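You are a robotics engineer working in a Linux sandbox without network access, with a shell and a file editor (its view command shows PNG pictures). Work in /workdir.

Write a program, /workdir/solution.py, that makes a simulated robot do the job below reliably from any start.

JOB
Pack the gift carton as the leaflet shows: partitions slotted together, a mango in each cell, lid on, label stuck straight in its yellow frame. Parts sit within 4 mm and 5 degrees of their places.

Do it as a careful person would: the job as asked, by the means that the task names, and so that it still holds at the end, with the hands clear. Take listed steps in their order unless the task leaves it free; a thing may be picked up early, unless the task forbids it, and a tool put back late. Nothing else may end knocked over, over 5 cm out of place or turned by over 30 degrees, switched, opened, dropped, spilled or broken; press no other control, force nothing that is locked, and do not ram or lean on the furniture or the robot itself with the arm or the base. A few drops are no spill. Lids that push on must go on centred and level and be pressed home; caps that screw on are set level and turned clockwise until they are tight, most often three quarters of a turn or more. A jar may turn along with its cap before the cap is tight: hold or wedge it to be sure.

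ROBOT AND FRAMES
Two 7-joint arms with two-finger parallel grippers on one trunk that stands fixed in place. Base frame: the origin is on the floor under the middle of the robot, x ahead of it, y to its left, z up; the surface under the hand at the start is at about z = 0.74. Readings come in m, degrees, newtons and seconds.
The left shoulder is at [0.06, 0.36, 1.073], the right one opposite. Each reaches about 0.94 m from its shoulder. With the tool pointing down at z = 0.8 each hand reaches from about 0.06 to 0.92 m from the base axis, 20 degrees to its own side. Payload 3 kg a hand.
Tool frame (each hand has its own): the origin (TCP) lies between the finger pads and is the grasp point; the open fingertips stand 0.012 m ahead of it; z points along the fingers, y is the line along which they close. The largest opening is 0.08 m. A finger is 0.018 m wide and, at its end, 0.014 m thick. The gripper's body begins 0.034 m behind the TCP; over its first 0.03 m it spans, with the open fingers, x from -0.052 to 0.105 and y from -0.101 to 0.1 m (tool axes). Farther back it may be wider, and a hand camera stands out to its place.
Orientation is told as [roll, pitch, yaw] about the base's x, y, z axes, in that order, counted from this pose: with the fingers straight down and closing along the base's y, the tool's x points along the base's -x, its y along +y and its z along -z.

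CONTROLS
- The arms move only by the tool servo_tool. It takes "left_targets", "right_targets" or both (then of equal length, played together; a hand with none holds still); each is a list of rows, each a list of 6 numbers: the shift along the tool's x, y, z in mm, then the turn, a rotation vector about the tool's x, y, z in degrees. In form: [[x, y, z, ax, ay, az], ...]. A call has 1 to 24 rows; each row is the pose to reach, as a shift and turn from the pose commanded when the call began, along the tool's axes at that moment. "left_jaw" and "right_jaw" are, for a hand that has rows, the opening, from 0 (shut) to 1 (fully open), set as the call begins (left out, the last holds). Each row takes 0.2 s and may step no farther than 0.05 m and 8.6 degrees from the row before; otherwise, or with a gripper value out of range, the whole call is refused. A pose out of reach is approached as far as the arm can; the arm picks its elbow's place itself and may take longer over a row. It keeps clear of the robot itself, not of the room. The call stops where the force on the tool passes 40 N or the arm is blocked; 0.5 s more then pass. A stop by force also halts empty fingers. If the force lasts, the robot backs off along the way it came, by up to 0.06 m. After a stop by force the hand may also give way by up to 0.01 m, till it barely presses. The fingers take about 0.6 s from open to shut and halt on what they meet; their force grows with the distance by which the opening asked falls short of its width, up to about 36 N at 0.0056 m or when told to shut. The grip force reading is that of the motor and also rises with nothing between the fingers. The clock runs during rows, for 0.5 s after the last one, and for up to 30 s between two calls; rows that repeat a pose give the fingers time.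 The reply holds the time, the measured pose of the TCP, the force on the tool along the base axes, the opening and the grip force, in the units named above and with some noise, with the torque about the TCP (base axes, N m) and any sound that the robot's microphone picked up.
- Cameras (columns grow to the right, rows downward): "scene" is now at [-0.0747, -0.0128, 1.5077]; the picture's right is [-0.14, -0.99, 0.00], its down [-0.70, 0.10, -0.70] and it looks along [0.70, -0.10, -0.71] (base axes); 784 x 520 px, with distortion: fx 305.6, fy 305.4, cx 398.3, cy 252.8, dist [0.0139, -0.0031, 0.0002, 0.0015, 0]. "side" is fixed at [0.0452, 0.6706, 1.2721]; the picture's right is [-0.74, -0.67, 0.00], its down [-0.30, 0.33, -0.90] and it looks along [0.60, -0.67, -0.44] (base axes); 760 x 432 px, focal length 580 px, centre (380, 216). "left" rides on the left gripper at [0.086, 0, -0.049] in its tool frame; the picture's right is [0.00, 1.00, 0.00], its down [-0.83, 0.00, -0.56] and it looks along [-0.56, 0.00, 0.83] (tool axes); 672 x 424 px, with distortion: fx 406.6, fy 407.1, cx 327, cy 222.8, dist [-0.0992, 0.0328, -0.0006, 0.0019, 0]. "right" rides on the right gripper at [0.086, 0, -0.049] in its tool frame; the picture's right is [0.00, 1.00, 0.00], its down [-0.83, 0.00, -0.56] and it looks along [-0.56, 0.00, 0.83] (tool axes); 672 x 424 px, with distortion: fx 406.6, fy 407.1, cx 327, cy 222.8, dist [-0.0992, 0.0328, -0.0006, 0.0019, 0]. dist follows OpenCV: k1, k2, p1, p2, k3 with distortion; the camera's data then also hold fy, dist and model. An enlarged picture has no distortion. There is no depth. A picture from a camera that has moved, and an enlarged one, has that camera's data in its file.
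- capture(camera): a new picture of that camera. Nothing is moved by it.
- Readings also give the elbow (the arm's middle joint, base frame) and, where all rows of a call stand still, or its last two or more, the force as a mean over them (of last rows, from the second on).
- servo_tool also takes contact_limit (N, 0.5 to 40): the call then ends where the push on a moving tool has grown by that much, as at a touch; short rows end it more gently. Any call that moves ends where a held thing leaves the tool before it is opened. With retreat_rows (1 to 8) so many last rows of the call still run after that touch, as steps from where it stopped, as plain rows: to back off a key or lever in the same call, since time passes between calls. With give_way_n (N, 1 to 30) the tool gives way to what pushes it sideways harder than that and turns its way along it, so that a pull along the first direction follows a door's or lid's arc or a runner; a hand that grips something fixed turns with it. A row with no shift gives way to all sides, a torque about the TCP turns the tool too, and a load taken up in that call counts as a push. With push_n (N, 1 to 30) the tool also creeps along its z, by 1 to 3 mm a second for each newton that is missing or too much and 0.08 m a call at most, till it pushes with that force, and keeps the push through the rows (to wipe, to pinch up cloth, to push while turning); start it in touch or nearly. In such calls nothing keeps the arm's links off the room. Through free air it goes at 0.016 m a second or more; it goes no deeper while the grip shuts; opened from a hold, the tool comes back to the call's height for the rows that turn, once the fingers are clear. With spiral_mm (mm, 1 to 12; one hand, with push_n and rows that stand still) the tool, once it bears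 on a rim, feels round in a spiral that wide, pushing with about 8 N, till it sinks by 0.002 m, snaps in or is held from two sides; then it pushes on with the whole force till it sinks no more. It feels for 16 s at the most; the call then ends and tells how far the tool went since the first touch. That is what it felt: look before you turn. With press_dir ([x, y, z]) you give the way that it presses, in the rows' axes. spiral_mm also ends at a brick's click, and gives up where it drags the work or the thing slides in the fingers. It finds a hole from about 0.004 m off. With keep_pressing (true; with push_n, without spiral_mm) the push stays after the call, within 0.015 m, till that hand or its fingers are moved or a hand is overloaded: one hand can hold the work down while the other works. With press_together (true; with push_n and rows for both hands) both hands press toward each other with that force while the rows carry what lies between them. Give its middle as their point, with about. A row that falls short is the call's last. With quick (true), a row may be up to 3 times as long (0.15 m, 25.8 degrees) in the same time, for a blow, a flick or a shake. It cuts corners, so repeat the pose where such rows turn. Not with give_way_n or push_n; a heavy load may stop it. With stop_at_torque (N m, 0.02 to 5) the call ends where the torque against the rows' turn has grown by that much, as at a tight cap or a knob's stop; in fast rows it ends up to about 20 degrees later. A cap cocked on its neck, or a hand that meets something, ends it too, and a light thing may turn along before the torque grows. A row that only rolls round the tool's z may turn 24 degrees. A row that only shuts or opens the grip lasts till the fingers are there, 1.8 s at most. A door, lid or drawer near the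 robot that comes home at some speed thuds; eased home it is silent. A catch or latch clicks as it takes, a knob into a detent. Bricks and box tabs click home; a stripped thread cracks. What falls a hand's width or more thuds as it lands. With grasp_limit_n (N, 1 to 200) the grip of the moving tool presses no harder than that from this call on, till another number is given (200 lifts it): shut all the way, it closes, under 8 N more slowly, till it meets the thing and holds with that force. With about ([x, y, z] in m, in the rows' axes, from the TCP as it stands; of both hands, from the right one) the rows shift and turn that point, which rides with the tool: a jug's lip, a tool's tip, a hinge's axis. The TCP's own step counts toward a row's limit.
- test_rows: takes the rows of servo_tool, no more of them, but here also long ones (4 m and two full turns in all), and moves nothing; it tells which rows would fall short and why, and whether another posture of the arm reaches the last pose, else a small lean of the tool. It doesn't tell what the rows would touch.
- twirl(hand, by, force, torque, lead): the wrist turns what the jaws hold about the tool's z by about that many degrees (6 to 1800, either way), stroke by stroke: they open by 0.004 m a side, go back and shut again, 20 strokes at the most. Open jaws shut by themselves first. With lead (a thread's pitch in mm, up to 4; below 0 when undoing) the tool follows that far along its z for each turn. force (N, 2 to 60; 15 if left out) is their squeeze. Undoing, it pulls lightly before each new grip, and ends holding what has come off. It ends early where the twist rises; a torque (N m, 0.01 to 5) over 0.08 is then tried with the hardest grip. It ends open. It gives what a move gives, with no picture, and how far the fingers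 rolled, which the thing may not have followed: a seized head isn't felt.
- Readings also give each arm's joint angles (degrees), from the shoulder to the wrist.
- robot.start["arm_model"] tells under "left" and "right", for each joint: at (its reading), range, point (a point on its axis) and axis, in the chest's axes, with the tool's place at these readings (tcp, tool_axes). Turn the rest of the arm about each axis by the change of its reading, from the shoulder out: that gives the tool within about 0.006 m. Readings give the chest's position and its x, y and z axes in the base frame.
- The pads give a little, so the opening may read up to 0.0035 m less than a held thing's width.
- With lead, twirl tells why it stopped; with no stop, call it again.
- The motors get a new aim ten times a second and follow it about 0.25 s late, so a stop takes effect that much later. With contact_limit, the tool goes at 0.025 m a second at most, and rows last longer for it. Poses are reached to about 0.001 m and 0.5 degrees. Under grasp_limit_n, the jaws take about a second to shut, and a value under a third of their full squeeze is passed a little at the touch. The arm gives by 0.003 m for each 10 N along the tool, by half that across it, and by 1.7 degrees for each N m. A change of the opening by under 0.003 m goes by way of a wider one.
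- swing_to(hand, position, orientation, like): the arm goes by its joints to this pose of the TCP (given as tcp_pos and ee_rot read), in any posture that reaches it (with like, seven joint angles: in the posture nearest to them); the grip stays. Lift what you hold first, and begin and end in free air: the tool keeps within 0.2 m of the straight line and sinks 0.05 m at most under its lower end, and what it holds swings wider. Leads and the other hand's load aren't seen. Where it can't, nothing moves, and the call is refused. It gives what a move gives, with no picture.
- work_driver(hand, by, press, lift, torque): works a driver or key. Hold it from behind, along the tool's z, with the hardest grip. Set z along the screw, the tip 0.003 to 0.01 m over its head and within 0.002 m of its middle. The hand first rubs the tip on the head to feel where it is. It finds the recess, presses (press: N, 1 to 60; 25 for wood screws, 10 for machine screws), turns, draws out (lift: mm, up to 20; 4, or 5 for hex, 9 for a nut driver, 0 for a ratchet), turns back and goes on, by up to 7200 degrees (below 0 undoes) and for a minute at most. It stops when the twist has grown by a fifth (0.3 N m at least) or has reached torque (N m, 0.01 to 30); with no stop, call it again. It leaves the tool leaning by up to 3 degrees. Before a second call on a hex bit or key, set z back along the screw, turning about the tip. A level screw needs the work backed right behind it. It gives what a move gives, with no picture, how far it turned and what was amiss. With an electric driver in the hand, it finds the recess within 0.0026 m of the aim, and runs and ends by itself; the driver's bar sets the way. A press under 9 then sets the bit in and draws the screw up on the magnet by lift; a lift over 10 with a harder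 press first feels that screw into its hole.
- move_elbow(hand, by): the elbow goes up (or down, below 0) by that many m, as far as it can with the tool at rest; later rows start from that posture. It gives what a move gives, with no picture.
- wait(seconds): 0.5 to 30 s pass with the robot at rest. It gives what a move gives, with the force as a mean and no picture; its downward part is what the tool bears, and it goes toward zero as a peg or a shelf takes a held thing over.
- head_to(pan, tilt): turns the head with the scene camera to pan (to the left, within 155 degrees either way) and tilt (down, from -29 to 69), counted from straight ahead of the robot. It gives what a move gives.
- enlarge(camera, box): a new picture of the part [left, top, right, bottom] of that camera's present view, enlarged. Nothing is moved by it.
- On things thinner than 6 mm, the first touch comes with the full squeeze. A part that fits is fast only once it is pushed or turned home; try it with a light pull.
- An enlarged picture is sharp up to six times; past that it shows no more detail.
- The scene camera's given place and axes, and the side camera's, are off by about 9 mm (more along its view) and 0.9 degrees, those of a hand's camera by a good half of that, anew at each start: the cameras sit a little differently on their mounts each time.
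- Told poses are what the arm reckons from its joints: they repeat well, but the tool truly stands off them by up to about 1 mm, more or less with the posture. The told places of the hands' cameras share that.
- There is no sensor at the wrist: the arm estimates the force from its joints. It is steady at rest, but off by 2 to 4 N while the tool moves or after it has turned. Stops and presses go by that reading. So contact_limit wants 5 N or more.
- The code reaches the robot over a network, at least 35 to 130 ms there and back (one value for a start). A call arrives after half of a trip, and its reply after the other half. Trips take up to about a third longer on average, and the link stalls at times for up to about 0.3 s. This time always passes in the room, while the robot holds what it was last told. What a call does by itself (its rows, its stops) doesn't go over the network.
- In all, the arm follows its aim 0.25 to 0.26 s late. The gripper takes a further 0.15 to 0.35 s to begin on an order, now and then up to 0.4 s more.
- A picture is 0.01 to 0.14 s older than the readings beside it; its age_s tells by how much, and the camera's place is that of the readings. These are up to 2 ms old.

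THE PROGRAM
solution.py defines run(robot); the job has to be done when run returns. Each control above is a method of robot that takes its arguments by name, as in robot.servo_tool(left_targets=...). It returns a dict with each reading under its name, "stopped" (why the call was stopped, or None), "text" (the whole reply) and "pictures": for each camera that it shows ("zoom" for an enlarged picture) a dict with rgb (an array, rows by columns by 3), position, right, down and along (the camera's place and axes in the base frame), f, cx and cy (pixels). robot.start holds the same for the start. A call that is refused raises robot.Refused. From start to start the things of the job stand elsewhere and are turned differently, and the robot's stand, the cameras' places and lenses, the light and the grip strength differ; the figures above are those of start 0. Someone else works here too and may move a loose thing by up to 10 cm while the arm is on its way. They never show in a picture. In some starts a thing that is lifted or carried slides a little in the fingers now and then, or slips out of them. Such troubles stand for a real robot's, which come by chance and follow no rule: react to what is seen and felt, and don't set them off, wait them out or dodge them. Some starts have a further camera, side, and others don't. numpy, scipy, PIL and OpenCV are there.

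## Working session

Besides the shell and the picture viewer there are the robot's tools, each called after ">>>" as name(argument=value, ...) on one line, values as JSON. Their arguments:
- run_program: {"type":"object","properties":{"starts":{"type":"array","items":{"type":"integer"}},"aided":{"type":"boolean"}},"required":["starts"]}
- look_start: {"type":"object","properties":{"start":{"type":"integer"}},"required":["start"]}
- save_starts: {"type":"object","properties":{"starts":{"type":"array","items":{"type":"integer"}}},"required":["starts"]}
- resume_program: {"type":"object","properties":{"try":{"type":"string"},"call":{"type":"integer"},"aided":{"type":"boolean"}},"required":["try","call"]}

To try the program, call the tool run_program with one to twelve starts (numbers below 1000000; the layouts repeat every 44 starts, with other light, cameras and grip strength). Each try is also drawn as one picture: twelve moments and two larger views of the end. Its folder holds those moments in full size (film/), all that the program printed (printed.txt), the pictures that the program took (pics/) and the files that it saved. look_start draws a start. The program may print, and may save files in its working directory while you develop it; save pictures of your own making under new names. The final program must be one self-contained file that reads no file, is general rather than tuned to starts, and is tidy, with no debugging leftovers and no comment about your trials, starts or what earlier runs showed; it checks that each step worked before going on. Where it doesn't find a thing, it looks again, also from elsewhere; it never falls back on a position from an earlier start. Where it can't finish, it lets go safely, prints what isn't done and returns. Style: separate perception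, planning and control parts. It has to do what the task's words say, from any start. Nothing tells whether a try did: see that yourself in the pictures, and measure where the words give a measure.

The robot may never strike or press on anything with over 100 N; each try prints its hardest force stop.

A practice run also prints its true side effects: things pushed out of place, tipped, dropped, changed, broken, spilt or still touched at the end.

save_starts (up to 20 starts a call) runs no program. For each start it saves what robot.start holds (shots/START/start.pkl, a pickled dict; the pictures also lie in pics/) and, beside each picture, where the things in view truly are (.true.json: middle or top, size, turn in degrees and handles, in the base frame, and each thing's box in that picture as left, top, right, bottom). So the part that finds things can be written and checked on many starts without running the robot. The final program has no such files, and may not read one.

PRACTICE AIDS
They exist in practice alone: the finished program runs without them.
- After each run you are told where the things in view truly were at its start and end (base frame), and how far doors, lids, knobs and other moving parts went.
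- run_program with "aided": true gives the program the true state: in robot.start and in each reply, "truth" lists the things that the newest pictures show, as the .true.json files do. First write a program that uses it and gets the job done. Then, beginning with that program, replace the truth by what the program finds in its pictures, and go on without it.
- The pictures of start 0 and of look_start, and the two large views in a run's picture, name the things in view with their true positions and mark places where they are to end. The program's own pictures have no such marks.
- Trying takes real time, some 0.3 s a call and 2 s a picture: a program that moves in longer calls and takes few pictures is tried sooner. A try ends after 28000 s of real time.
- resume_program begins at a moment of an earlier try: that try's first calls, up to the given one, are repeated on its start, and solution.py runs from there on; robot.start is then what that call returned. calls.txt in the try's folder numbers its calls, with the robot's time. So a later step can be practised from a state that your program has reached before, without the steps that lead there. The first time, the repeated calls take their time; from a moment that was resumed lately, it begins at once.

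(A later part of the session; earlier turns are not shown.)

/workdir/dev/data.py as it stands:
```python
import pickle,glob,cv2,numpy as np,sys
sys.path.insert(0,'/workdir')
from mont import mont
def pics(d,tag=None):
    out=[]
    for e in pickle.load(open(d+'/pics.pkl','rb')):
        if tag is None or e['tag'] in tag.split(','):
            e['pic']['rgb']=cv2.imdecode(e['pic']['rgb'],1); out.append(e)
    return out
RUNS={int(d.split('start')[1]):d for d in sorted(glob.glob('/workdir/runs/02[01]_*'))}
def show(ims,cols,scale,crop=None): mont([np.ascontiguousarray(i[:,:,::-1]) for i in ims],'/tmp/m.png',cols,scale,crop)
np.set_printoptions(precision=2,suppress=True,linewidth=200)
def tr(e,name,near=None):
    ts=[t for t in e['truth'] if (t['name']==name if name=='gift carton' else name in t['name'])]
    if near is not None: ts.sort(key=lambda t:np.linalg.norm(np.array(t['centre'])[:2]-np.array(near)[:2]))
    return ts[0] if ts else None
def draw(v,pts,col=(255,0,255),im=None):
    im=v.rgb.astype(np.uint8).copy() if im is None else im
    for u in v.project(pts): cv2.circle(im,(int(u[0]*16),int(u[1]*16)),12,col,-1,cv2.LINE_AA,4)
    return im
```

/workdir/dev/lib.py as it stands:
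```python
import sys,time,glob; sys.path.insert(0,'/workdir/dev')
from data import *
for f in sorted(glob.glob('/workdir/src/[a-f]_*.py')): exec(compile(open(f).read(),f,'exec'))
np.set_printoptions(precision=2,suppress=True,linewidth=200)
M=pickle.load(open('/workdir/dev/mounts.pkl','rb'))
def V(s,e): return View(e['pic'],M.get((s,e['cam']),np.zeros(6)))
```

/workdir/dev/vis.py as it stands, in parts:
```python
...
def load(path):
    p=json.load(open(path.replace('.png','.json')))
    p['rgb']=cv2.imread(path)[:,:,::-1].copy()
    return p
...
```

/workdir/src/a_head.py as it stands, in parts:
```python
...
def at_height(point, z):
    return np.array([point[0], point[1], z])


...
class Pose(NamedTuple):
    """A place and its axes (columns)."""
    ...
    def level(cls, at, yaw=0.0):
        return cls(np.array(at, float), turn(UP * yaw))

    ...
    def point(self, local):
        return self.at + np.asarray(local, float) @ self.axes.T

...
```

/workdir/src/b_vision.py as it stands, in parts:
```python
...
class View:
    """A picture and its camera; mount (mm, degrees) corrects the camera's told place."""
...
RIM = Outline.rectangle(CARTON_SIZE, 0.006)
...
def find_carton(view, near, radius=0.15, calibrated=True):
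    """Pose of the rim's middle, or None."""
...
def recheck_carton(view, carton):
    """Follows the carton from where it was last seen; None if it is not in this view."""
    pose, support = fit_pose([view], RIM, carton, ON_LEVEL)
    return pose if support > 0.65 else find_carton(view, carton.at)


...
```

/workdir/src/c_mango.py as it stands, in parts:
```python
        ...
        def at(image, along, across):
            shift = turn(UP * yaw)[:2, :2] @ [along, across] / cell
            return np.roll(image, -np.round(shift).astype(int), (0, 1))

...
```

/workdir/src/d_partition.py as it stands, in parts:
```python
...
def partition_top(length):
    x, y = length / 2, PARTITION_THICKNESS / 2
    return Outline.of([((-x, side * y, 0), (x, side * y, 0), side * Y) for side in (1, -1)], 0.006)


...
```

View /workdir/runs/022_start1/film.png

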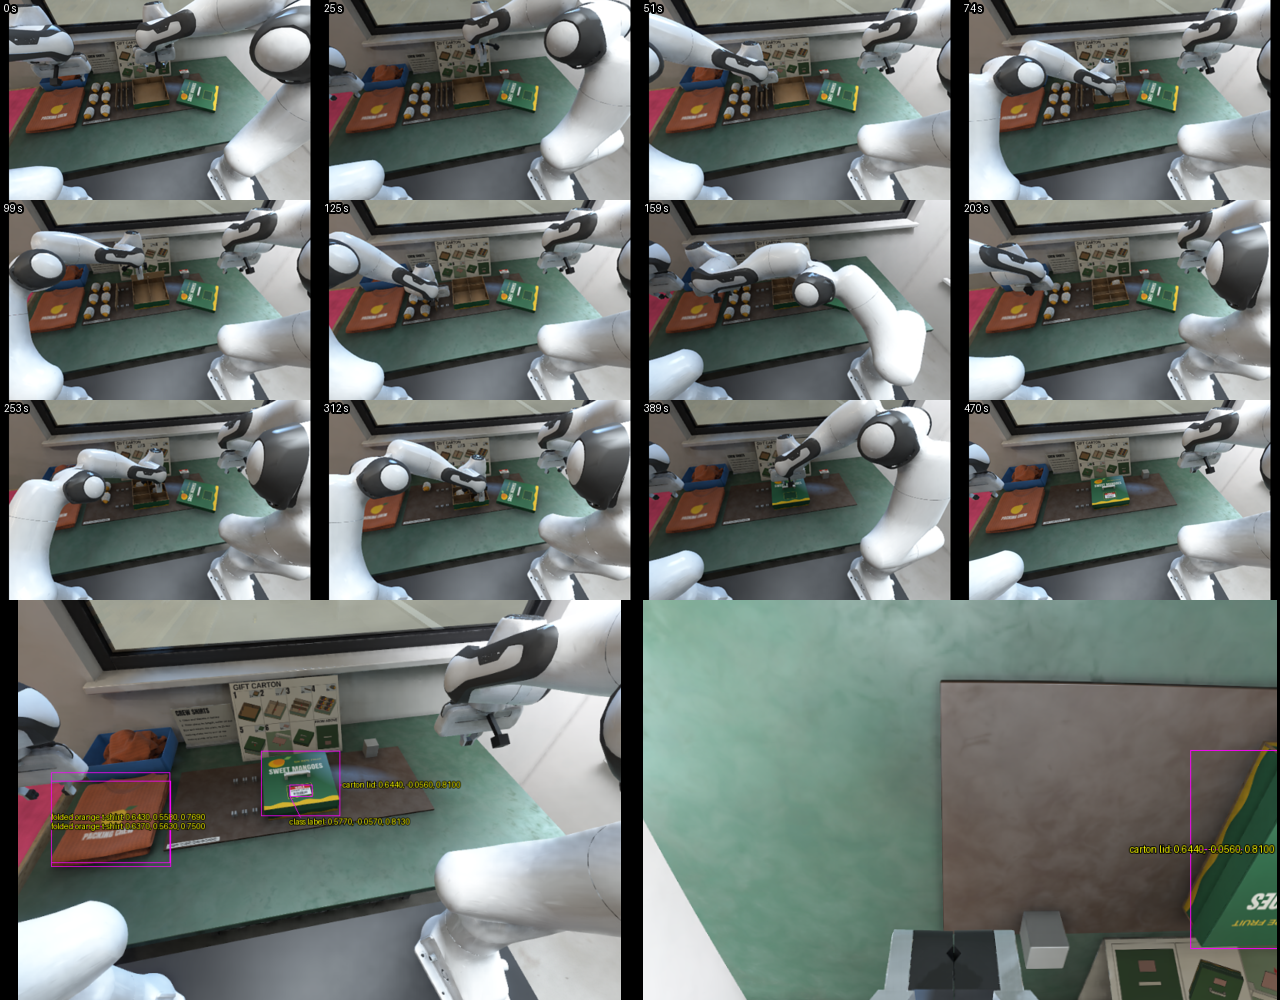

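>>> run_program(starts=[7,11,13,8,9,10,12,14], aided=true)

```text
start 7: the program ran to its end; ended at 499 s after 315 calls; force stops 0; side effects: none; picture: runs/023_start7/film.png
truly, at the start (base frame, m): two-slot partition middle [0.695, 0.155, 0.774], turned 0.0 degrees; one-slot partition middle [0.695, 0.19, 0.774], turned 0.0 degrees; one-slot partition middle [0.695, 0.225, 0.774], turned 0.0 degrees; gift mango middle [0.585, 0.295, 0.773], turned 2.0 degrees; gift mango middle [0.586, 0.394, 0.773], turned 175.0 degrees; gift mango middle [0.7, 0.302, 0.772], turned -4.0 degrees; gift mango middle [0.703, 0.385, 0.773], turned 1.0 degrees; gift mango middle [0.821, 0.304, 0.773], turned -178.0 degrees; gift mango middle [0.82, 0.385, 0.773], turned -4.0 degrees; carton lid middle [0.565, -0.349, 0.773], turned 180.0 degrees; class label middle [0.847, -0.31, 0.808], turned -90.0 degrees; gift carton middle [0.695, -0.01, 0.779], turned -90.0 degrees; gift carton board middle [0.695, -0.01, 0.774], turned -90.0 degrees; folded orange t-shirt middle [0.694, 0.607, 0.769], turned -89.0 degrees; folded orange t-shirt middle [0.688, 0.613, 0.75], turned -91.0 degrees
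truly, at the end (base frame, m): two-slot partition middle [0.694, -0.01, 0.778], turned 0.0 degrees; one-slot partition middle [0.737, -0.01, 0.778], turned -90.0 degrees; one-slot partition middle [0.653, -0.009, 0.778], turned -90.0 degrees; gift mango middle [0.779, -0.069, 0.777], turned -90.0 degrees; gift mango middle [0.779, 0.051, 0.777], turned -93.0 degrees; gift mango middle [0.682, 0.049, 0.777], turned -89.0 degrees; gift mango middle [0.696, -0.07, 0.777], turned -93.0 degrees; gift mango middle [0.614, 0.044, 0.777], turned -96.0 degrees; gift mango middle [0.613, -0.067, 0.777], turned -93.0 degrees; carton lid middle [0.696, -0.008, 0.81], turned -90.0 degrees; class label middle [0.629, -0.01, 0.813], turned -92.0 degrees; folded orange t-shirt middle [0.694, 0.607, 0.769], turned -89.0 degrees; folded orange t-shirt middle [0.688, 0.613, 0.75], turned -91.0 degrees
The label is 2.5 mm and 1.5 degrees off its place.
The carton is packed.

start 11: the program ran to its end; ended at 515 s after 324 calls; force stops 0; side effects: none; picture: runs/023_start11/film.png
truly, at the start (base frame, m): two-slot partition middle [0.645, 0.105, 0.774], turned 0.0 degrees; one-slot partition middle [0.645, 0.14, 0.774], turned 0.0 degrees; one-slot partition middle [0.645, 0.175, 0.774], turned 0.0 degrees; gift mango middle [0.535, 0.245, 0.773], turned 2.0 degrees; gift mango middle [0.536, 0.344, 0.773], turned 175.0 degrees; gift mango middle [0.916, 0.261, 0.765], turned -88.0 degrees; gift mango middle [0.653, 0.335, 0.773], turned 1.0 degrees; gift mango middle [0.771, 0.254, 0.773], turned -178.0 degrees; gift mango middle [0.77, 0.335, 0.773], turned -4.0 degrees; carton lid middle [0.551, -0.432, 0.774], turned -28.0 degrees; class label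 middle [0.797, -0.36, 0.808], turned -90.0 degrees; gift carton middle [0.645, -0.06, 0.779], turned -90.0 degrees; gift carton board middle [0.645, -0.06, 0.774], turned -90.0 degrees
truly, at the end (base frame, m): two-slot partition middle [0.644, -0.059, 0.778], turned 0.0 degrees; one-slot partition middle [0.685, -0.059, 0.778], turned -90.0 degrees; one-slot partition middle [0.603, -0.06, 0.778], turned -90.0 degrees; gift mango middle [0.726, -0.121, 0.777], turned -89.0 degrees; gift mango middle [0.727, 0.002, 0.777], turned -93.0 degrees; gift mango middle [0.561, 0.001, 0.776], turned -90.0 degrees; gift mango middle [0.644, -0.117, 0.777], turned -93.0 degrees; gift mango middle [0.562, -0.117, 0.777], turned -94.0 degrees; gift mango middle [0.645, 0.0, 0.777], turned -93.0 degrees; carton lid middle [0.643, -0.058, 0.81], turned -90.0 degrees; class label middle [0.576, -0.06, 0.813], turned -90.0 degrees; folded orange t-shirt middle [0.644, 0.557, 0.769], turned -89.0 degrees; folded orange t-shirt middle [0.638, 0.563, 0.75], turned -91.0 degrees
The label is 1.5 mm and 0.1 degrees off its place.
The carton is packed.

start 13: the program ran to its end; ended at 116 s after 71 calls; force stops 0; side effects: none; picture: runs/023_start13/film.png
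truly, at the start (base frame, m): two-slot partition middle [0.645, 0.105, 0.774], turned 0.0 degrees; one-slot partition middle [0.645, 0.14, 0.774], turned 0.0 degrees; one-slot partition middle [0.645, 0.175, 0.774], turned 0.0 degrees; gift mango middle [0.535, 0.245, 0.773], turned 2.0 degrees; gift mango middle [0.536, 0.344, 0.773], turned 175.0 degrees; gift mango middle [0.65, 0.252, 0.772], turned -4.0 degrees; gift mango middle [0.653, 0.335, 0.773], turned 1.0 degrees; gift mango middle [0.771, 0.255, 0.773], turned -178.0 degrees; gift mango middle [0.77, 0.336, 0.773], turned -4.0 degrees; carton lid middle [0.533, -0.363, 0.774], turned -78.0 degrees; class label middle [0.797, -0.36, 0.808], turned -90.0 degrees; gift carton middle [0.645, -0.06, 0.779], turned -90.0 degrees; gift carton board middle [0.645, -0.06, 0.774], turned -90.0 degrees; gift carton leaflet middle [0.943, -0.087, 0.873], turned -91.0 degrees; folded orange t-shirt middle [0.643, 0.558, 0.769], turned -89.0 degrees; folded orange t-shirt middle [0.637, 0.563, 0.75], turned -91.0 degrees
truly, at the end (base frame, m): two-slot partition middle [0.576, -0.059, 0.793], turned 2.0 degrees; one-slot partition middle [0.645, 0.14, 0.774], turned 0.0 degrees; one-slot partition middle [0.645, 0.175, 0.774], turned 0.0 degrees; gift mango middle [0.535, 0.245, 0.773], turned 2.0 degrees; gift mango middle [0.536, 0.344, 0.773], turned 175.0 degrees; gift mango middle [0.65, 0.252, 0.772], turned -4.0 degrees; gift mango middle [0.653, 0.335, 0.773], turned 1.0 degrees; gift mango middle [0.771, 0.255, 0.773], turned -178.0 degrees; gift mango middle [0.77, 0.336, 0.773], turned -4.0 degrees; carton lid middle [0.533, -0.363, 0.774], turned -78.0 degrees; class label middle [0.797, -0.36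, 0.808], turned -90.0 degrees; folded orange t-shirt middle [0.643, 0.558, 0.769], turned -89.0 degrees; folded orange t-shirt middle [0.637, 0.563, 0.75], turned -91.0 degrees
the two-slot partition: it slipped out of the fingers
the two-slot partition: the left arm was stopped: stopped in row 1 (left hand): the held thing left the tool; the commanded pose is now the measured one
the two-slot partition: no such partition stands in the rack
the two-slot partition: no such partition stands in the rack
the two-slot partition: no such partition stands in the rack
the two-slot partition: no such partition stands in the rack
Not done: the two-slot partition, the far cross partition, the near cross partition, a mango in each cell, the lid, the label

start 8: the program ran to its end; ended at 471 s after 298 calls; force stops 0; side effects: none; picture: runs/023_start8/film.png
truly, at the start (base frame, m): two-slot partition middle [0.645, 0.105, 0.774], turned 0.0 degrees; one-slot partition middle [0.645, 0.14, 0.774], turned 0.0 degrees; one-slot partition middle [0.645, 0.175, 0.774], turned 0.0 degrees; gift mango middle [0.535, 0.245, 0.773], turned 2.0 degrees; gift mango middle [0.536, 0.344, 0.773], turned 175.0 degrees; gift mango middle [0.65, 0.252, 0.772], turned -4.0 degrees; gift mango middle [0.653, 0.335, 0.773], turned 1.0 degrees; gift mango middle [0.771, 0.254, 0.773], turned -178.0 degrees; gift mango middle [0.77, 0.335, 0.773], turned -4.0 degrees; carton lid middle [0.604, -0.381, 0.774], turned 157.0 degrees; class label middle [0.797, -0.36, 0.808], turned -90.0 degrees; gift carton middle [0.645, -0.06, 0.779], turned -90.0 degrees; gift carton board middle [0.645, -0.06, 0.774], turned -90.0 degrees; folded orange t-shirt middle [0.644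, 0.557, 0.769], turned -89.0 degrees; folded orange t-shirt middle [0.638, 0.563, 0.75], turned -91.0 degrees; gift carton leaflet middle [0.946, -0.065, 0.873], turned -91.0 degrees
truly, at the end (base frame, m): two-slot partition middle [0.645, -0.059, 0.778], turned 0.0 degrees; one-slot partition middle [0.686, -0.059, 0.778], turned -90.0 degrees; one-slot partition middle [0.604, -0.06, 0.778], turned -90.0 degrees; gift mango middle [0.728, -0.118, 0.777], turned -88.0 degrees; gift mango middle [0.729, 0.001, 0.777], turned -94.0 degrees; gift mango middle [0.646, 0.001, 0.776], turned -91.0 degrees; gift mango middle [0.647, -0.116, 0.777], turned -92.0 degrees; gift mango middle [0.564, -0.001, 0.777], turned -93.0 degrees; gift mango middle [0.564, -0.116, 0.777], turned -93.0 degrees; carton lid middle [0.647, -0.057, 0.81], turned -90.0 degrees; class label middle [0.581, -0.058, 0.813], turned -90.0 degrees; folded orange t-shirt middle [0.644, 0.557, 0.769], turned -89.0 degrees; folded orange t-shirt middle [0.638, 0.563, 0.75], turned -91.0 degrees
The label is 0.2 mm and 0.1 degrees off its place.
The carton is packed.

start 9: the program ran to its end; ended at 467 s after 298 calls; force stops 0; side effects: none; picture: runs/023_start9/film.png
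truly, at the start (base frame, m): two-slot partition middle [0.645, 0.105, 0.774], turned 0.0 degrees; one-slot partition middle [0.645, 0.14, 0.774], turned 0.0 degrees; one-slot partition middle [0.645, 0.175, 0.774], turned 0.0 degrees; gift mango middle [0.535, 0.245, 0.773], turned 2.0 degrees; gift mango middle [0.536, 0.344, 0.773], turned 175.0 degrees; gift mango middle [0.65, 0.252, 0.772], turned -4.0 degrees; gift mango middle [0.653, 0.335, 0.773], turned 1.0 degrees; gift mango middle [0.771, 0.255, 0.773], turned -178.0 degrees; gift mango middle [0.77, 0.336, 0.773], turned -4.0 degrees; carton lid middle [0.536, -0.399, 0.774], turned -112.0 degrees; class label middle [0.797, -0.36, 0.808], turned -90.0 degrees; gift carton middle [0.645, -0.06, 0.779], turned -90.0 degrees; gift carton board middle [0.645, -0.06, 0.774], turned -90.0 degrees; gift carton leaflet middle [0.947, -0.074, 0.873], turned -90.0 degrees; folded orange t-shirt middle [0.643, 0.558, 0.769], turned -89.0 degrees; folded orange t-shirt middle [0.637, 0.563, 0.75], turned -91.0 degrees
truly, at the end (base frame, m): two-slot partition middle [0.644, -0.059, 0.778], turned 0.0 degrees; one-slot partition middle [0.685, -0.058, 0.778], turned -90.0 degrees; one-slot partition middle [0.603, -0.058, 0.778], turned -90.0 degrees; gift mango middle [0.734, -0.12, 0.776], turned -88.0 degrees; gift mango middle [0.727, 0.001, 0.777], turned -93.0 degrees; gift mango middle [0.644, 0.002, 0.776], turned -90.0 degrees; gift mango middle [0.644, -0.116, 0.777], turned -94.0 degrees; gift mango middle [0.562, 0.001, 0.777], turned -92.0 degrees; gift mango middle [0.561, -0.118, 0.777], turned -93.0 degrees; carton lid middle [0.642, -0.057, 0.81], turned -90.0 degrees; class label middle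 [0.576, -0.059, 0.816], turned -90.0 degrees; folded orange t-shirt middle [0.643, 0.558, 0.769], turned -89.0 degrees; folded orange t-shirt middle [0.637, 0.563, 0.75], turned -91.0 degrees
The label is 1.8 mm and 1.9 degrees off its place.
The carton is packed.

start 10: the program ran to its end; ended at 511 s after 295 calls; force stops 0; side effects: none; picture: runs/023_start10/film.png
truly, at the start (base frame, m): two-slot partition middle [0.695, 0.055, 0.774], turned 0.0 degrees; one-slot partition middle [0.695, 0.09, 0.774], turned 0.0 degrees; one-slot partition middle [0.695, 0.125, 0.774], turned 0.0 degrees; gift mango middle [0.585, 0.195, 0.773], turned 2.0 degrees; gift mango middle [0.586, 0.294, 0.773], turned 175.0 degrees; gift mango middle [0.7, 0.202, 0.772], turned -4.0 degrees; gift mango middle [0.703, 0.285, 0.773], turned 1.0 degrees; gift mango middle [0.821, 0.204, 0.773], turned -178.0 degrees; gift mango middle [0.82, 0.285, 0.773], turned -4.0 degrees; carton lid middle [0.636, -0.444, 0.774], turned -100.0 degrees; class label middle [0.847, -0.41, 0.808], turned -90.0 degrees; gift carton middle [0.695, -0.11, 0.779], turned -90.0 degrees; gift carton board middle [0.695, -0.11, 0.774], turned -90.0 degrees; folded orange t-shirt middle [0.694, 0.507, 0.769], turned -89.0 degrees
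truly, at the end (base frame, m): two-slot partition middle [0.693, -0.111, 0.778], turned 0.0 degrees; one-slot partition middle [0.699, 0.092, 0.782], turned -1.0 degrees; one-slot partition middle [0.695, 0.125, 0.774], turned 0.0 degrees; gift mango middle [0.585, 0.195, 0.773], turned 2.0 degrees; gift mango middle [0.586, 0.294, 0.773], turned 175.0 degrees; gift mango middle [0.7, 0.202, 0.772], turned -4.0 degrees; gift mango middle [0.703, 0.285, 0.773], turned 1.0 degrees; gift mango middle [0.821, 0.204, 0.773], turned -178.0 degrees; gift mango middle [0.82, 0.285, 0.773], turned -4.0 degrees; carton lid middle [0.636, -0.444, 0.774], turned -100.0 degrees; class label middle [0.847, -0.41, 0.808], turned -90.0 degrees; folded orange t-shirt middle [0.694, 0.507, 0.769], turned -89.0 degrees; folded orange t-shirt middle [0.688, 0.513, 0.75], turned -91.0 degrees
finding the carton: the views of the carton disagree
finding the carton: the views of the carton disagree
the two-slot partition: the partition is not where it was
the two-slot partition: the partition is not where it was
the two-slot partition: the partition is not where it was
the far cross partition: it slid in the fingers
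the far cross partition: it slid in the fingers
the far cross partition: it did not go down
the far cross partition: it did not go down
the far cross partition: it did not go down
the far cross partition: it did not go down
Not done: the far cross partition, the near cross partition, a mango in each cell, the lid, the label

start 12: the program ran to its end; ended at 206 s after 143 calls; force stops 0; side effects: none; picture: runs/023_start12/film.png
truly, at the start (base frame, m): two-slot partition middle [0.695, 0.155, 0.774], turned 0.0 degrees; one-slot partition middle [0.695, 0.19, 0.774], turned 0.0 degrees; one-slot partition middle [0.695, 0.225, 0.774], turned 0.0 degrees; gift mango middle [0.585, 0.295, 0.773], turned 2.0 degrees; gift mango middle [0.586, 0.394, 0.773], turned 175.0 degrees; gift mango middle [0.7, 0.302, 0.772], turned -4.0 degrees; gift mango middle [0.703, 0.385, 0.773], turned 1.0 degrees; gift mango middle [0.821, 0.305, 0.773], turned -178.0 degrees; gift mango middle [0.82, 0.386, 0.773], turned -4.0 degrees; carton lid middle [0.582, -0.379, 0.773], turned 57.0 degrees; class label middle [0.847, -0.31, 0.808], turned -90.0 degrees; folded orange t-shirt middle [0.693, 0.608, 0.769], turned -89.0 degrees; gift carton middle [0.695, -0.01, 0.779], turned -90.0 degrees; folded orange t-shirt middle [0.687, 0.613, 0.75], turned -91.0 degrees; gift carton board middle [0.695, -0.01, 0.774], turned -90.0 degrees
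truly, at the end (base frame, m): two-slot partition middle [0.696, -0.008, 0.778], turned 0.0 degrees; one-slot partition middle [0.737, -0.008, 0.778], turned -90.0 degrees; one-slot partition middle [0.695, 0.225, 0.774], turned 0.0 degrees; gift mango middle [0.585, 0.295, 0.773], turned 2.0 degrees; gift mango middle [0.586, 0.394, 0.773], turned 175.0 degrees; gift mango middle [0.7, 0.302, 0.772], turned -4.0 degrees; gift mango middle [0.703, 0.385, 0.773], turned 1.0 degrees; gift mango middle [0.821, 0.305, 0.773], turned -178.0 degrees; gift mango middle [0.82, 0.386, 0.773], turned -4.0 degrees; carton lid middle [0.582, -0.379, 0.773], turned 57.0 degrees; class label middle [0.847, -0.31, 0.808], turned -90.0 degrees; folded orange t-shirt middle [0.693, 0.608, 0.769], turned -89.0 degrees; folded orange t-shirt middle [0.687, 0.613, 0.75], turned -91.0 degrees
the far cross partition: the partition is not where it was
the far cross partition: the partition is not where it was
the near cross partition: the partition is not where it was
the near cross partition: the partition is not where it was
the near cross partition: the partition is not where it was
the near cross partition: the partition is not where it was
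the near cross partition: the partition is not where it was
the near cross partition: the partition is not where it was
Not done: the near cross partition, a mango in each cell, the lid, the label

start 14: the program ran to its end; ended at 460 s after 294 calls; force stops 0; side effects: none; picture: runs/023_start14/film.png
truly, at the start (base frame, m): two-slot partition middle [0.645, 0.205, 0.774], turned 0.0 degrees; one-slot partition middle [0.645, 0.24, 0.774], turned 0.0 degrees; one-slot partition middle [0.645, 0.275, 0.774], turned 0.0 degrees; gift mango middle [0.535, 0.345, 0.773], turned 2.0 degrees; gift mango middle [0.536, 0.444, 0.773], turned 175.0 degrees; gift mango middle [0.65, 0.352, 0.772], turned -4.0 degrees; gift mango middle [0.653, 0.435, 0.773], turned 1.0 degrees; gift mango middle [0.771, 0.355, 0.773], turned -178.0 degrees; gift mango middle [0.77, 0.436, 0.773], turned -4.0 degrees; carton lid middle [0.64, -0.338, 0.774], turned -3.0 degrees; class label middle [0.797, -0.26, 0.808], turned -90.0 degrees; folded orange t-shirt middle [0.643, 0.658, 0.769], turned -89.0 degrees; folded orange t-shirt middle [0.637, 0.663, 0.75], turned -91.0 degrees; gift carton middle [0.645, 0.04, 0.779], turned -90.0 degrees; gift carton board middle [0.645, 0.04, 0.774], turned -90.0 degrees
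truly, at the end (base frame, m): two-slot partition middle [0.645, 0.04, 0.778], turned 0.0 degrees; one-slot partition middle [0.686, 0.04, 0.778], turned -90.0 degrees; one-slot partition middle [0.604, 0.041, 0.778], turned -90.0 degrees; gift mango middle [0.729, -0.017, 0.777], turned -93.0 degrees; gift mango middle [0.72, 0.098, 0.776], turned 91.0 degrees; gift mango middle [0.645, -0.015, 0.776], turned -90.0 degrees; gift mango middle [0.646, 0.1, 0.777], turned -92.0 degrees; gift mango middle [0.563, -0.015, 0.777], turned -95.0 degrees; gift mango middle [0.563, 0.1, 0.777], turned -93.0 degrees; carton lid middle [0.644, 0.041, 0.81], turned -90.0 degrees; class label middle [0.577, 0.04, 0.813], turned -90.0 degrees; folded orange t-shirt middle [0.643, 0.658, 0.769], turned -89.0 degrees; folded orange t-shirt middle [0.637, 0.663, 0.75], turned -91.0 degrees
The label is 0.9 mm and 0.2 degrees off its place.
The carton is packed.
```

```bash
cd /workdir; cat >> dev/lib.py <<'EOF'
def run_dir(n,s): return glob.glob(f'/workdir/runs/{n:03d}_start{s}')[0]
def P_(n,s,tag=''):
    out=[e for e in pickle.load(open(run_dir(n,s)+'/pics.pkl','rb')) if tag in e['tag']]
    for e in out: e['pic']['rgb']=cv2.imdecode(e['pic']['rgb'],1); e['v']=View(e['pic'],e['mount'])
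    return out
def L_(n,s): return pickle.load(open(run_dir(n,s)+'/log.pkl','rb'))
EOF
sed -i 's/\[a-f\]_/[a-g]_/' dev/lib.py; cat > dev/t9.py <<'EOF'
from lib import *
ims=[]
P=P_(23,10,'get_bearings'); c=np.array(tr(P[0],'gift carton')['centre'])
for k in range(1,len(P)):
    e=P[k]
    if k>10 and k<12: continue
    v=View(e['pic']); p=find_carton(v,c,.05,False)
    print(k,e['tag'][13:],e['cam'],None if p is None else ((p.at-c)*1000,round(p.yaw,1),round(p.tilt,1)))
    if k in range(1,11): ims.append(draw(v,p.point(RIM.points)) if p else v.rgb.astype(np.uint8))
    if k==10: break
for s in (10,12):
    P=P_(23,s,'take_partition'); P=[e for e in P if e['tag'].endswith('take_partition/view')]
    for e in P[:3 if s==10 else 5][-3:]:
        t=tr(e,'partition',e['p']); T=Pose.level(at_height(t['centre'],.8),180); print(s,e['mount'],(e['p']-T.at)*1000)
        ims.append(draw(e['v'],T.point(partition_top(t['size'][0]).points)))
show(ims,4,.6)
EOF
python dev/t9.py
```

```text
1 rings/look/view right (array([-4.23,  6.54, 30.64]), -0.6, 0.3)
2 rings/look/view right (array([-9.48,  1.6 , 30.51]), -0.6, 0.3)
3 rings/look/view right (array([-7.47,  2.42, 30.71]), -0.6, 0.3)
4 rings/look/view right (array([-6.92, -3.38, 30.59]), -0.7, 0.3)
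5 rings/look/view right (array([-2.48, -6.25, 30.75]), -0.7, 0.3)
6 rings/look/view left (array([-5.47, -8.41, 47.5 ]), -0.1, 0.5)
7 rings/look/view left (array([-10.3 ,  -1.8 ,  46.23]), -0.2, 0.5)
8 rings/look/view left (array([-10.98,  -1.59,  49.08]), -0.4, 1.9)
9 rings/look/view left (array([-8.89,  5.45, 46.49]), -0.2, 0.4)
10 rings/look/view left (array([-1.41,  9.36, 46.1 ]), -0.2, 0.3)
10 [-0.45 -0.25 18.3   0.02  0.38 -0.18] [-56.2  -0.7  51.9]
10 [-0.45 -0.25 18.3   0.02  0.38 -0.18] [-55.6  -0.6  52.1]
10 [-0.45 -0.25 18.3   0.02  0.38 -0.18] [-54.8  -0.1  52.6]
12 [ 0.33 -1.02 -8.68  0.03 -0.32 -0.17] [-80.5 -69.6  52.2]
12 [ 0.33 -1.02 -8.68  0.03 -0.32 -0.17] [-47.5   0.   52.1]
12 [ 0.33 -1.02 -8.68  0.03 -0.32 -0.17] [ -38.7 -103.8   52.1]
```

View /tmp/m.png

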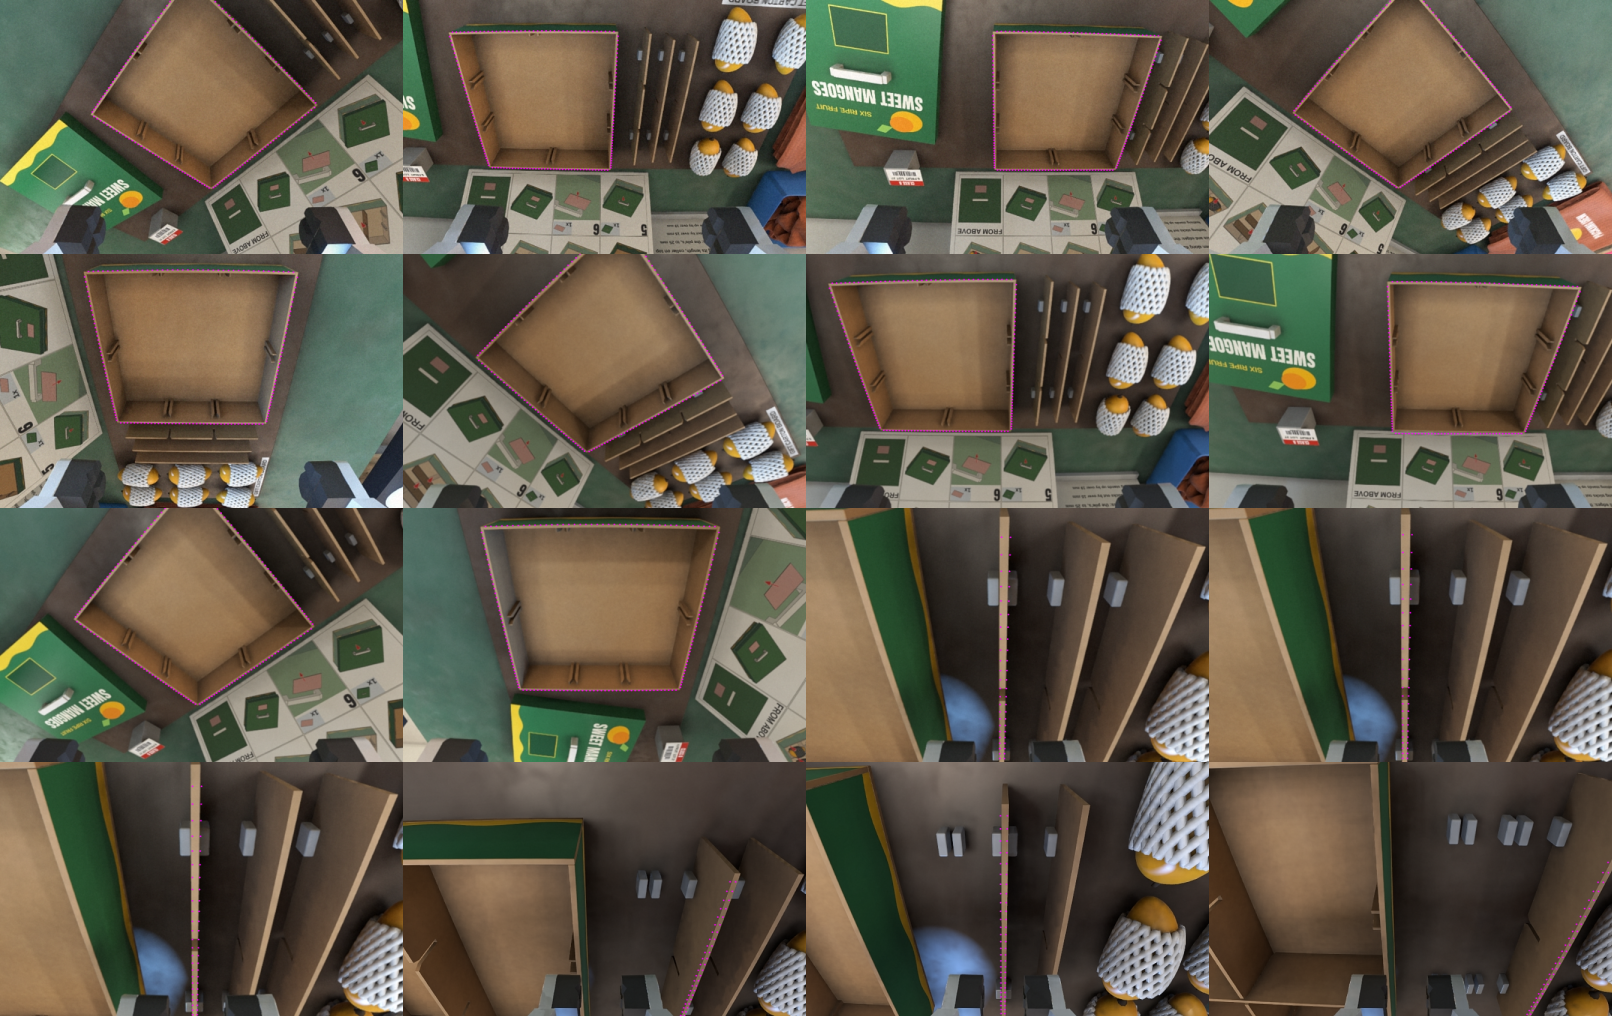

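```bash
cd /workdir; cat > dev/t9.py <<'EOF'
from lib import *
def show_log(n,s,a,b,name,side):
    for i,(tag,r) in enumerate(L_(n,s)):
        if a<=i<=b and 't' in r:
            ts=[t for t in r['truth'] if name in t['name']]; p=np.array(r[side+'_tcp_pos'])
            t=min(ts,key=lambda t:np.linalg.norm(np.array(t['centre'])-p)) if ts else None
            print(i,tag[-32:],r['t'],(p*1000).round().astype(int),r[side+'_gripper_width'],np.round(r[side+'_ft_force']),(r['stopped'] or '')[:20],t and (t['centre'],t['yaw'],t['tilt']))
if __name__=='__main__':
    L=L_(23,10); ks=[i for i,(t,r) in enumerate(L) if 'shut' in t]; print(ks)
    show_log(23,10,ks[1],ks[2]+1,'one-slot','right')
    L=L_(23,13); ks=[i for i,(t,r) in enumerate(L) if 'shut' in t]; show_log(23,13,ks[0],ks[0]+8,'two-slot','left')
    P=P_(23,10,'fit_partition/view'); ims=[e['pic']['rgb'] for e in P[2:6]]
    ims+=[e['pic']['rgb'] for e in P_(23,13,'partition_is_in')[:1]]+[e['pic']['rgb'] for e in P_(23,9,'look_at_frame')]
    show(ims,4,.6)
EOF
python dev/t9.py; cp dev/t9.py dev/sl.py
```

```text
[109, 133, 161, 189, 218, 247, 276]
133 rtition/take_partition/take/shut 270.8 [645  90 792] 0.0026 [ 1. -0. -2.]  ([0.695, 0.09, 0.774], 0.0, 0)
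135 _main/fit_partition/rise/go 273.6 [646  90 910] 0.0026 [-1.  1. -1.]  ([0.696, 0.09, 0.893], 0.0, 0)
136 on/look_at_carton/look/travel/go 276.8 [ 695 -189 1047] 0.0026 [ 1.  3. -2.]  ([0.695, -0.139, 1.029], 90.0, 0)
138 _main/fit_partition/travel/go 278.6 [ 735 -156  910] 0.0026 [ 1.  4. -1.]  ([0.735, -0.105, 0.895], 90.0, 2)
139 _main/fit_partition/travel/go 279.6 [ 735 -155  885] 0.0026 [ 1.  3. -2.]  ([0.735, -0.105, 0.87], 90.0, 3)
140 _main/fit_partition/settle/go 280.8 [ 736 -156  864] 0.0026 [ 1.  3. -2.]  ([0.735, -0.106, 0.849], 90.0, 2)
141 _main/fit_partition/settle/go 281.8 [ 734 -156  864] 0.0026 [ 2.  3. -2.]  ([0.735, -0.105, 0.849], 90.0, 3)
143 n/let_go/set_down/travel/rise/go 283.2 [ 734 -156  910] 0.0026 [ 1.  3. -3.]  ([0.735, -0.106, 0.895], 90.0, 3)
144 _main/let_go/set_down/travel/go 286.4 [644  90 910] 0.0026 [-1.  0.  1.]  ([0.694, 0.09, 0.893], 0.0, 0)
145 _main/let_go/set_down/travel/go 287.6 [646  90 842] 0.0026 [ 0.  0. -1.]  ([0.696, 0.089, 0.824], -1.0, 0)
146 _main/let_go/set_down/settle/go 288.8 [645  91 821] 0.0026 [ 0. -0.  0.]  ([0.695, 0.091, 0.804], 0.0, 0)
147 _main/let_go/set_down/settle/go 289.8 [645  90 822] 0.0026 [ 1. -0.  0.]  ([0.695, 0.09, 0.804], 0.0, 0)
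148 _main/let_go/set_down/feel 292.0 [646  90 792] 0.0026 [ 1. -2.  3.]  ([0.696, 0.09, 0.775], 0.0, 1)
149 _main/let_go/set_down/release 293.6 [646  90 792] 0.0187 [ 0.  0. -1.]  ([0.696, 0.09, 0.774], 0.0, 0)
150 _main/let_go/set_down/rise/go 295.0 [644  91 908] 0.0187 [-1.  1. -1.]  ([0.696, 0.09, 0.774], 0.0, 0)
151 in/look_at_carton/look/travel/go 297.4 [ 639 -166 1046] 0.0187 [-0.  3. -1.]  ([0.696, 0.09, 0.774], 0.0, 0)
153 on/take_partition/look/travel/go 300.6 [ 615   90 1026] 0.0187 [-0. -0. -0.]  ([0.696, 0.09, 0.774], 0.0, 0)
155 rtition/take_partition/travel/go 304.0 [647  90 909] 0.0187 [-1. -0.  0.]  ([0.696, 0.09, 0.774], 0.0, 0)
156 rtition/take_partition/travel/go 305.3 [646  90 852] 0.0187 [-2.  0. -1.]  ([0.696, 0.09, 0.774], 0.0, 0)
158 partition/take_partition/take/go 306.5 [646  90 837] 0.0187 [-0. -2.  0.]  ([0.696, 0.09, 0.774], 0.0, 0)
159 rtition/take_partition/take/feel 309.1 [646  91 792] 0.0187 [ 1.  1. -1.]  ([0.696, 0.09, 0.774], 0.0, 0)
160 partition/take_partition/take/go 310.1 [646  91 792] 0.0187 [1. 2. 0.]  ([0.696, 0.09, 0.774], 0.0, 0)
161 rtition/take_partition/take/shut 311.3 [646  90 792] 0.0026 [ 0.  1. -1.]  ([0.696, 0.09, 0.774], 0.0, 0)
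34 rtition/take_partition/take/shut 64.6 [588 105 793] 0.0025 [ 3. -0.  0.]  ([0.645, 0.106, 0.774], 0.0, 0)
36 _main/fit_partition/rise/go 67.2 [588 105 910] 0.0025 [ 0. -1. -1.]  ([0.645, 0.105, 0.891], 0.0, 0)
37 on/look_at_carton/look/travel/go 69.2 [ 565  -59 1047] 0.0 [-0. -0. -2.]  ([0.576, -0.059, 0.793], 2.0, 91)
38 in/look_at_carton/look/travel/go 69.9 [ 565  -59 1047] 0.0 [ 0. -0. -1.] stopped in row 1 (le ([0.576, -0.059, 0.793], 2.0, 91)
39 in/look_at_carton/look/travel/go 71.8 [ 588   -4 1047] 0.0 [ 2.  0. -0.]  ([0.576, -0.059, 0.793], 2.0, 91)
41 on/take_partition/look/travel/go 74.0 [ 564  140 1027] 0.0 [ 1.  0. -2.]  ([0.576, -0.059, 0.793], 2.0, 91)
```

View /tmp/m.png

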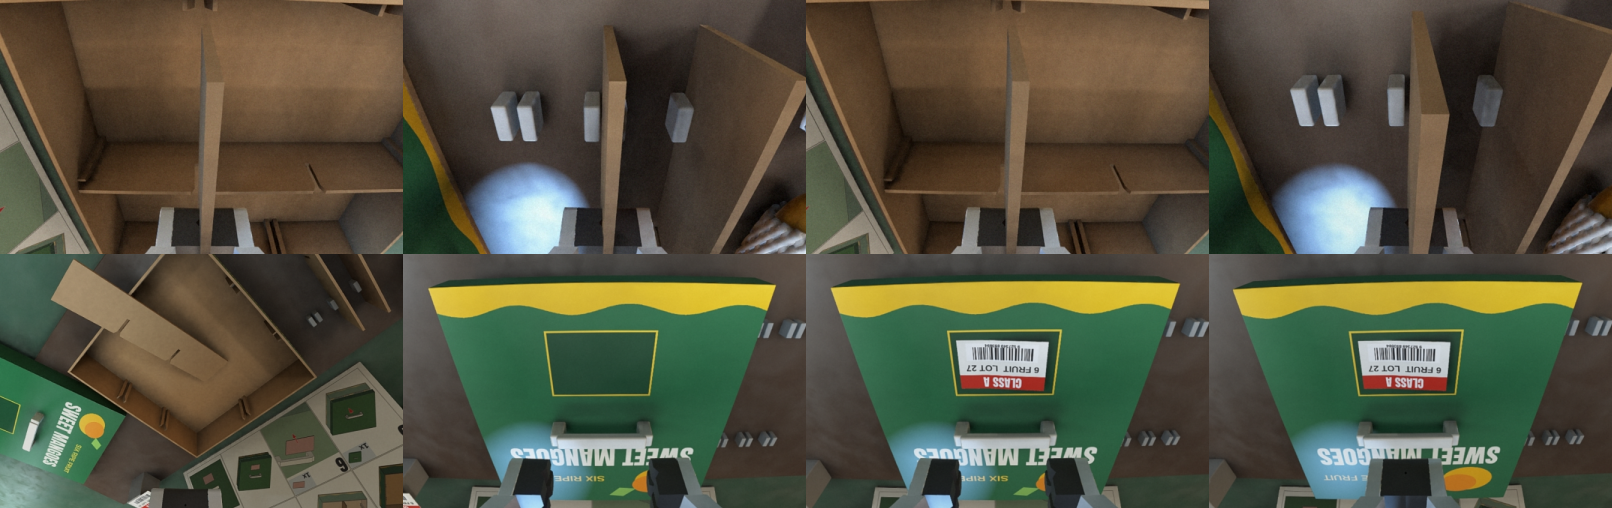

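```bash
cd /workdir; cat > dev/t9.py <<'EOF'
from sl import *
show_log(23,10,197,205,'one-slot','right')
P=P_(23,10,'look_at_carton'); 
for e in P[3:9]: print(e['call'],e['cam'],recheck_carton(e['v'],Pose(*e['carton'])).at.round(4),round(recheck_carton(e['v'],Pose(*e['carton'])).yaw,2),tr(e,'gift carton') and tr(e,'gift carton')['centre'],e['mount'])
for s in (9,8):
  for i,(tag,r) in enumerate(L_(23,s)):
    if ('lay_label' in tag or tag.endswith('stick_label/feel') or tag.endswith('take_label/rise/go')) and 't' in r:
        t=[t for t in r['truth'] if 'label' in t['name']]; p=np.array(r['right_tcp_pos'])
        print(i,tag[-12:],(p*1000).round(1),r['right_gripper_width'],np.round(r['right_ft_force']),t and (t[0]['centre'],t[0]['yaw'],t[0]['foot_top_z']))
EOF
python dev/t9.py
```

```text
197 _main/fit_partition/settle/go 360.9 [ 736 -156  865] 0.0029 [ 2.  3. -2.]  ([0.735, -0.111, 0.857], 90.0, 2)
198 _main/fit_partition 363.1 [ 735 -158  846] 0.0029 [ 0.  2. -3.]  ([0.735, -0.114, 0.837], 90.0, 4)
199 _main/fit_partition/feel 364.8 [ 735 -158  830] 0.0029 [ 1. -0. -1.] stopped in row 5 (ri ([0.735, -0.115, 0.815], 90.0, 12)
200 n/let_go/set_down/travel/rise/go 366.2 [ 735 -159  911] 0.0029 [ 2.  0. -1.]  ([0.735, -0.116, 0.896], 90.0, 12)
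201 _main/let_go/set_down/travel/go 369.5 [652  90 911] 0.0029 [ 1. -3.  1.]  ([0.696, 0.09, 0.896], 0.0, 12)
202 _main/let_go/set_down/travel/go 370.7 [653  90 842] 0.0029 [-1. -2.  1.]  ([0.697, 0.09, 0.827], 0.0, 12)
203 _main/let_go/set_down/settle/go 371.7 [654  91 823] 0.0029 [-1. -1.  1.]  ([0.697, 0.09, 0.808], -1.0, 12)
204 _main/let_go/set_down/settle/go 372.7 [654  91 821] 0.0029 [ 0. -2.  0.]  ([0.697, 0.091, 0.806], 0.0, 12)
205 _main/let_go/set_down/feel 374.9 [654  91 791] 0.0026 [ 1. -1.  2.]  ([0.699, 0.091, 0.782], -1.0, 4)
113 left [ 0.69 -0.11  0.81] 0.21 [0.695, -0.11, 0.779] [-0.45 -0.25 18.3   0.02  0.38 -0.18]
123 left [ 0.69 -0.11  0.81] 0.28 [0.695, -0.11, 0.779] [-0.45 -0.25 18.3   0.02  0.38 -0.18]
137 right [ 0.69 -0.11  0.81] 0.04 [0.695, -0.11, 0.779] [-3.48  3.88  2.53 -0.38  0.37 -0.56]
152 right [ 0.69 -0.11  0.81] 0.05 [0.695, -0.11, 0.779] [-3.48  3.88  2.53 -0.38  0.37 -0.56]
165 right [ 0.69 -0.11  0.81] 0.21 [0.695, -0.11, 0.779] [-3.48  3.88  2.53 -0.38  0.37 -0.56]
180 right [ 0.69 -0.11  0.81] 0.05 [0.695, -0.11, 0.779] [-3.48  3.88  2.53 -0.38  0.37 -0.56]
262 abel/rise/go [ 797.3 -358.9  929.4] 0.0005 [-3.  5. -1.] ([0.799, -0.374, 0.906], -88.0, [0.876, 0.936])
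263 lay_label/go [575.4 -66.7 932.2] 0.0005 [-3.  4. -0.] ([0.577, -0.078, 0.907], -88.0, [0.875, 0.939])
264 el/settle/go [576.  -67.1 879.4] 0.0005 [-3.  4. -1.] ([0.577, -0.079, 0.854], -88.0, [0.821, 0.886])
265 el/settle/go [574.7 -68.2 878.3] 0.0005 [-4.  4. -1.] ([0.576, -0.08, 0.853], -88.0, [0.82, 0.885])
266 el/lay_label [575.8 -48.2 836.6] 0.0005 [-3.  4. -0.] ([0.576, -0.072, 0.828], -90.0, [0.813, 0.843])
267 el/lay_label [575.1 -47.1 831.9] 0.005 [-2.  4.  0.] ([0.576, -0.07, 0.826], -90.0, [0.813, 0.839])
268 el/lay_label [575.3 -45.  828.1] 0.0079 [-4.  3.  3.] ([0.576, -0.067, 0.826], -90.0, [0.813, 0.838])
269 el/lay_label [576.2 -41.3 828.1] 0.0163 [-3.  1.  5.] ([0.576, -0.064, 0.824], -90.0, [0.813, 0.835])
270 el/lay_label [576.1 -37.9 828. ] 0.0254 [-2. -3. 10.] ([0.576, -0.06, 0.819], -90.0, [0.813, 0.825])
271 el/lay_label [575.7 -32.5 827.8] 0.0355 [-2. -4. 12.] ([0.576, -0.059, 0.815], -90.0, [0.813, 0.818])
272 lay_label/go [574.5 -31.1 852.9] 0.0343 [-3.  3.  1.] ([0.576, -0.059, 0.816], -90.0, [0.813, 0.818])
278 k_label/feel [565.4 -58.3 828.4] 0.0 [-0. -0.  1.] ([0.576, -0.059, 0.815], -90.0, [0.813, 0.816])
281 k_label/feel [587.5 -58.3 828.5] 0.0 [1. 1. 1.] ([0.576, -0.059, 0.815], -90.0, [0.813, 0.816])
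284 k_label/feel [587.1 -79.6 826. ] 0.0 [ 0. -2.  1.] ([0.576, -0.059, 0.816], -90.0, [0.813, 0.818])
287 k_label/feel [563.9 -78.2 826.6] 0.0 [-1. -1.  2.] ([0.576, -0.059, 0.816], -90.0, [0.813, 0.818])
290 k_label/feel [566.  -38.1 828.4] 0.0 [-0.  0.  1.] ([0.576, -0.059, 0.815], -90.0, [0.813, 0.816])
293 k_label/feel [587.4 -37.9 828.4] 0.0 [ 0. -0.  2.] ([0.576, -0.059, 0.815], -90.0, [0.813, 0.816])
262 abel/rise/go [ 797.  -359.3  929.7] 0.0004 [-1.  0. -5.] ([0.797, -0.375, 0.906], -91.0, [0.876, 0.935])
263 lay_label/go [579.8 -65.1 932.5] 0.0004 [-1. -0. -4.] ([0.58, -0.077, 0.906], -93.0, [0.874, 0.939])
264 el/settle/go [580.2 -66.8 878.7] 0.0004 [-0. -0. -4.] ([0.58, -0.078, 0.852], -94.0, [0.82, 0.885])
265 el/settle/go [579.6 -65.4 878.9] 0.0004 [-0. -1. -4.] ([0.58, -0.077, 0.852], -92.0, [0.82, 0.885])
266 el/lay_label [579.2 -47.2 836.5] 0.0004 [-1.  1. -6.] ([0.58, -0.07, 0.828], -91.0, [0.813, 0.844])
267 el/lay_label [579.6 -45.9 831.4] 0.0048 [-1.  0. -6.] ([0.58, -0.068, 0.826], -90.0, [0.813, 0.839])
268 el/lay_label [579.1 -43.5 828.7] 0.0077 [-1. -0. -6.] ([0.58, -0.066, 0.826], -90.0, [0.813, 0.839])
269 el/lay_label [579.6 -39.7 826.2] 0.0158 [-2. -1. -5.] ([0.58, -0.063, 0.822], -90.0, [0.813, 0.832])
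270 el/lay_label [580.  -35.1 825.9] 0.0238 [-1. -1. -5.] ([0.581, -0.058, 0.816], -90.0, [0.813, 0.818])
271 el/lay_label [579.7 -30.5 827.2] 0.0339 [ 0. -0. -5.] ([0.581, -0.058, 0.813], -90.0, [0.813, 0.814])
272 lay_label/go [579.7 -30.5 856.6] 0.0339 [-0. -0. -5.] ([0.581, -0.058, 0.813], -90.0, [0.813, 0.814])
278 k_label/feel [570.3 -57.7 825.6] 0.0 [0. 0. 1.] ([0.581, -0.058, 0.813], -90.0, [0.813, 0.814])
281 k_label/feel [592.4 -57.2 825.8] 0.0 [0. 0. 1.] ([0.581, -0.058, 0.813], -90.0, [0.813, 0.814])
284 k_label/feel [591.5 -77.8 825.7] 0.0 [-1. -0.  1.] ([0.581, -0.058, 0.813], -90.0, [0.813, 0.814])
287 k_label/feel [570.2 -78.4 825.8] 0.0 [-0.  0.  1.] ([0.581, -0.058, 0.813], -90.0, [0.813, 0.814])
290 k_label/feel [570.  -35.8 825.8] 0.0 [0. 0. 2.] ([0.581, -0.058, 0.813], -90.0, [0.813, 0.813])
293 k_label/feel [591.7 -36.2 825.8] 0.0 [0. 1. 1.] ([0.581, -0.058, 0.813], -90.0, [0.813, 0.813])
```

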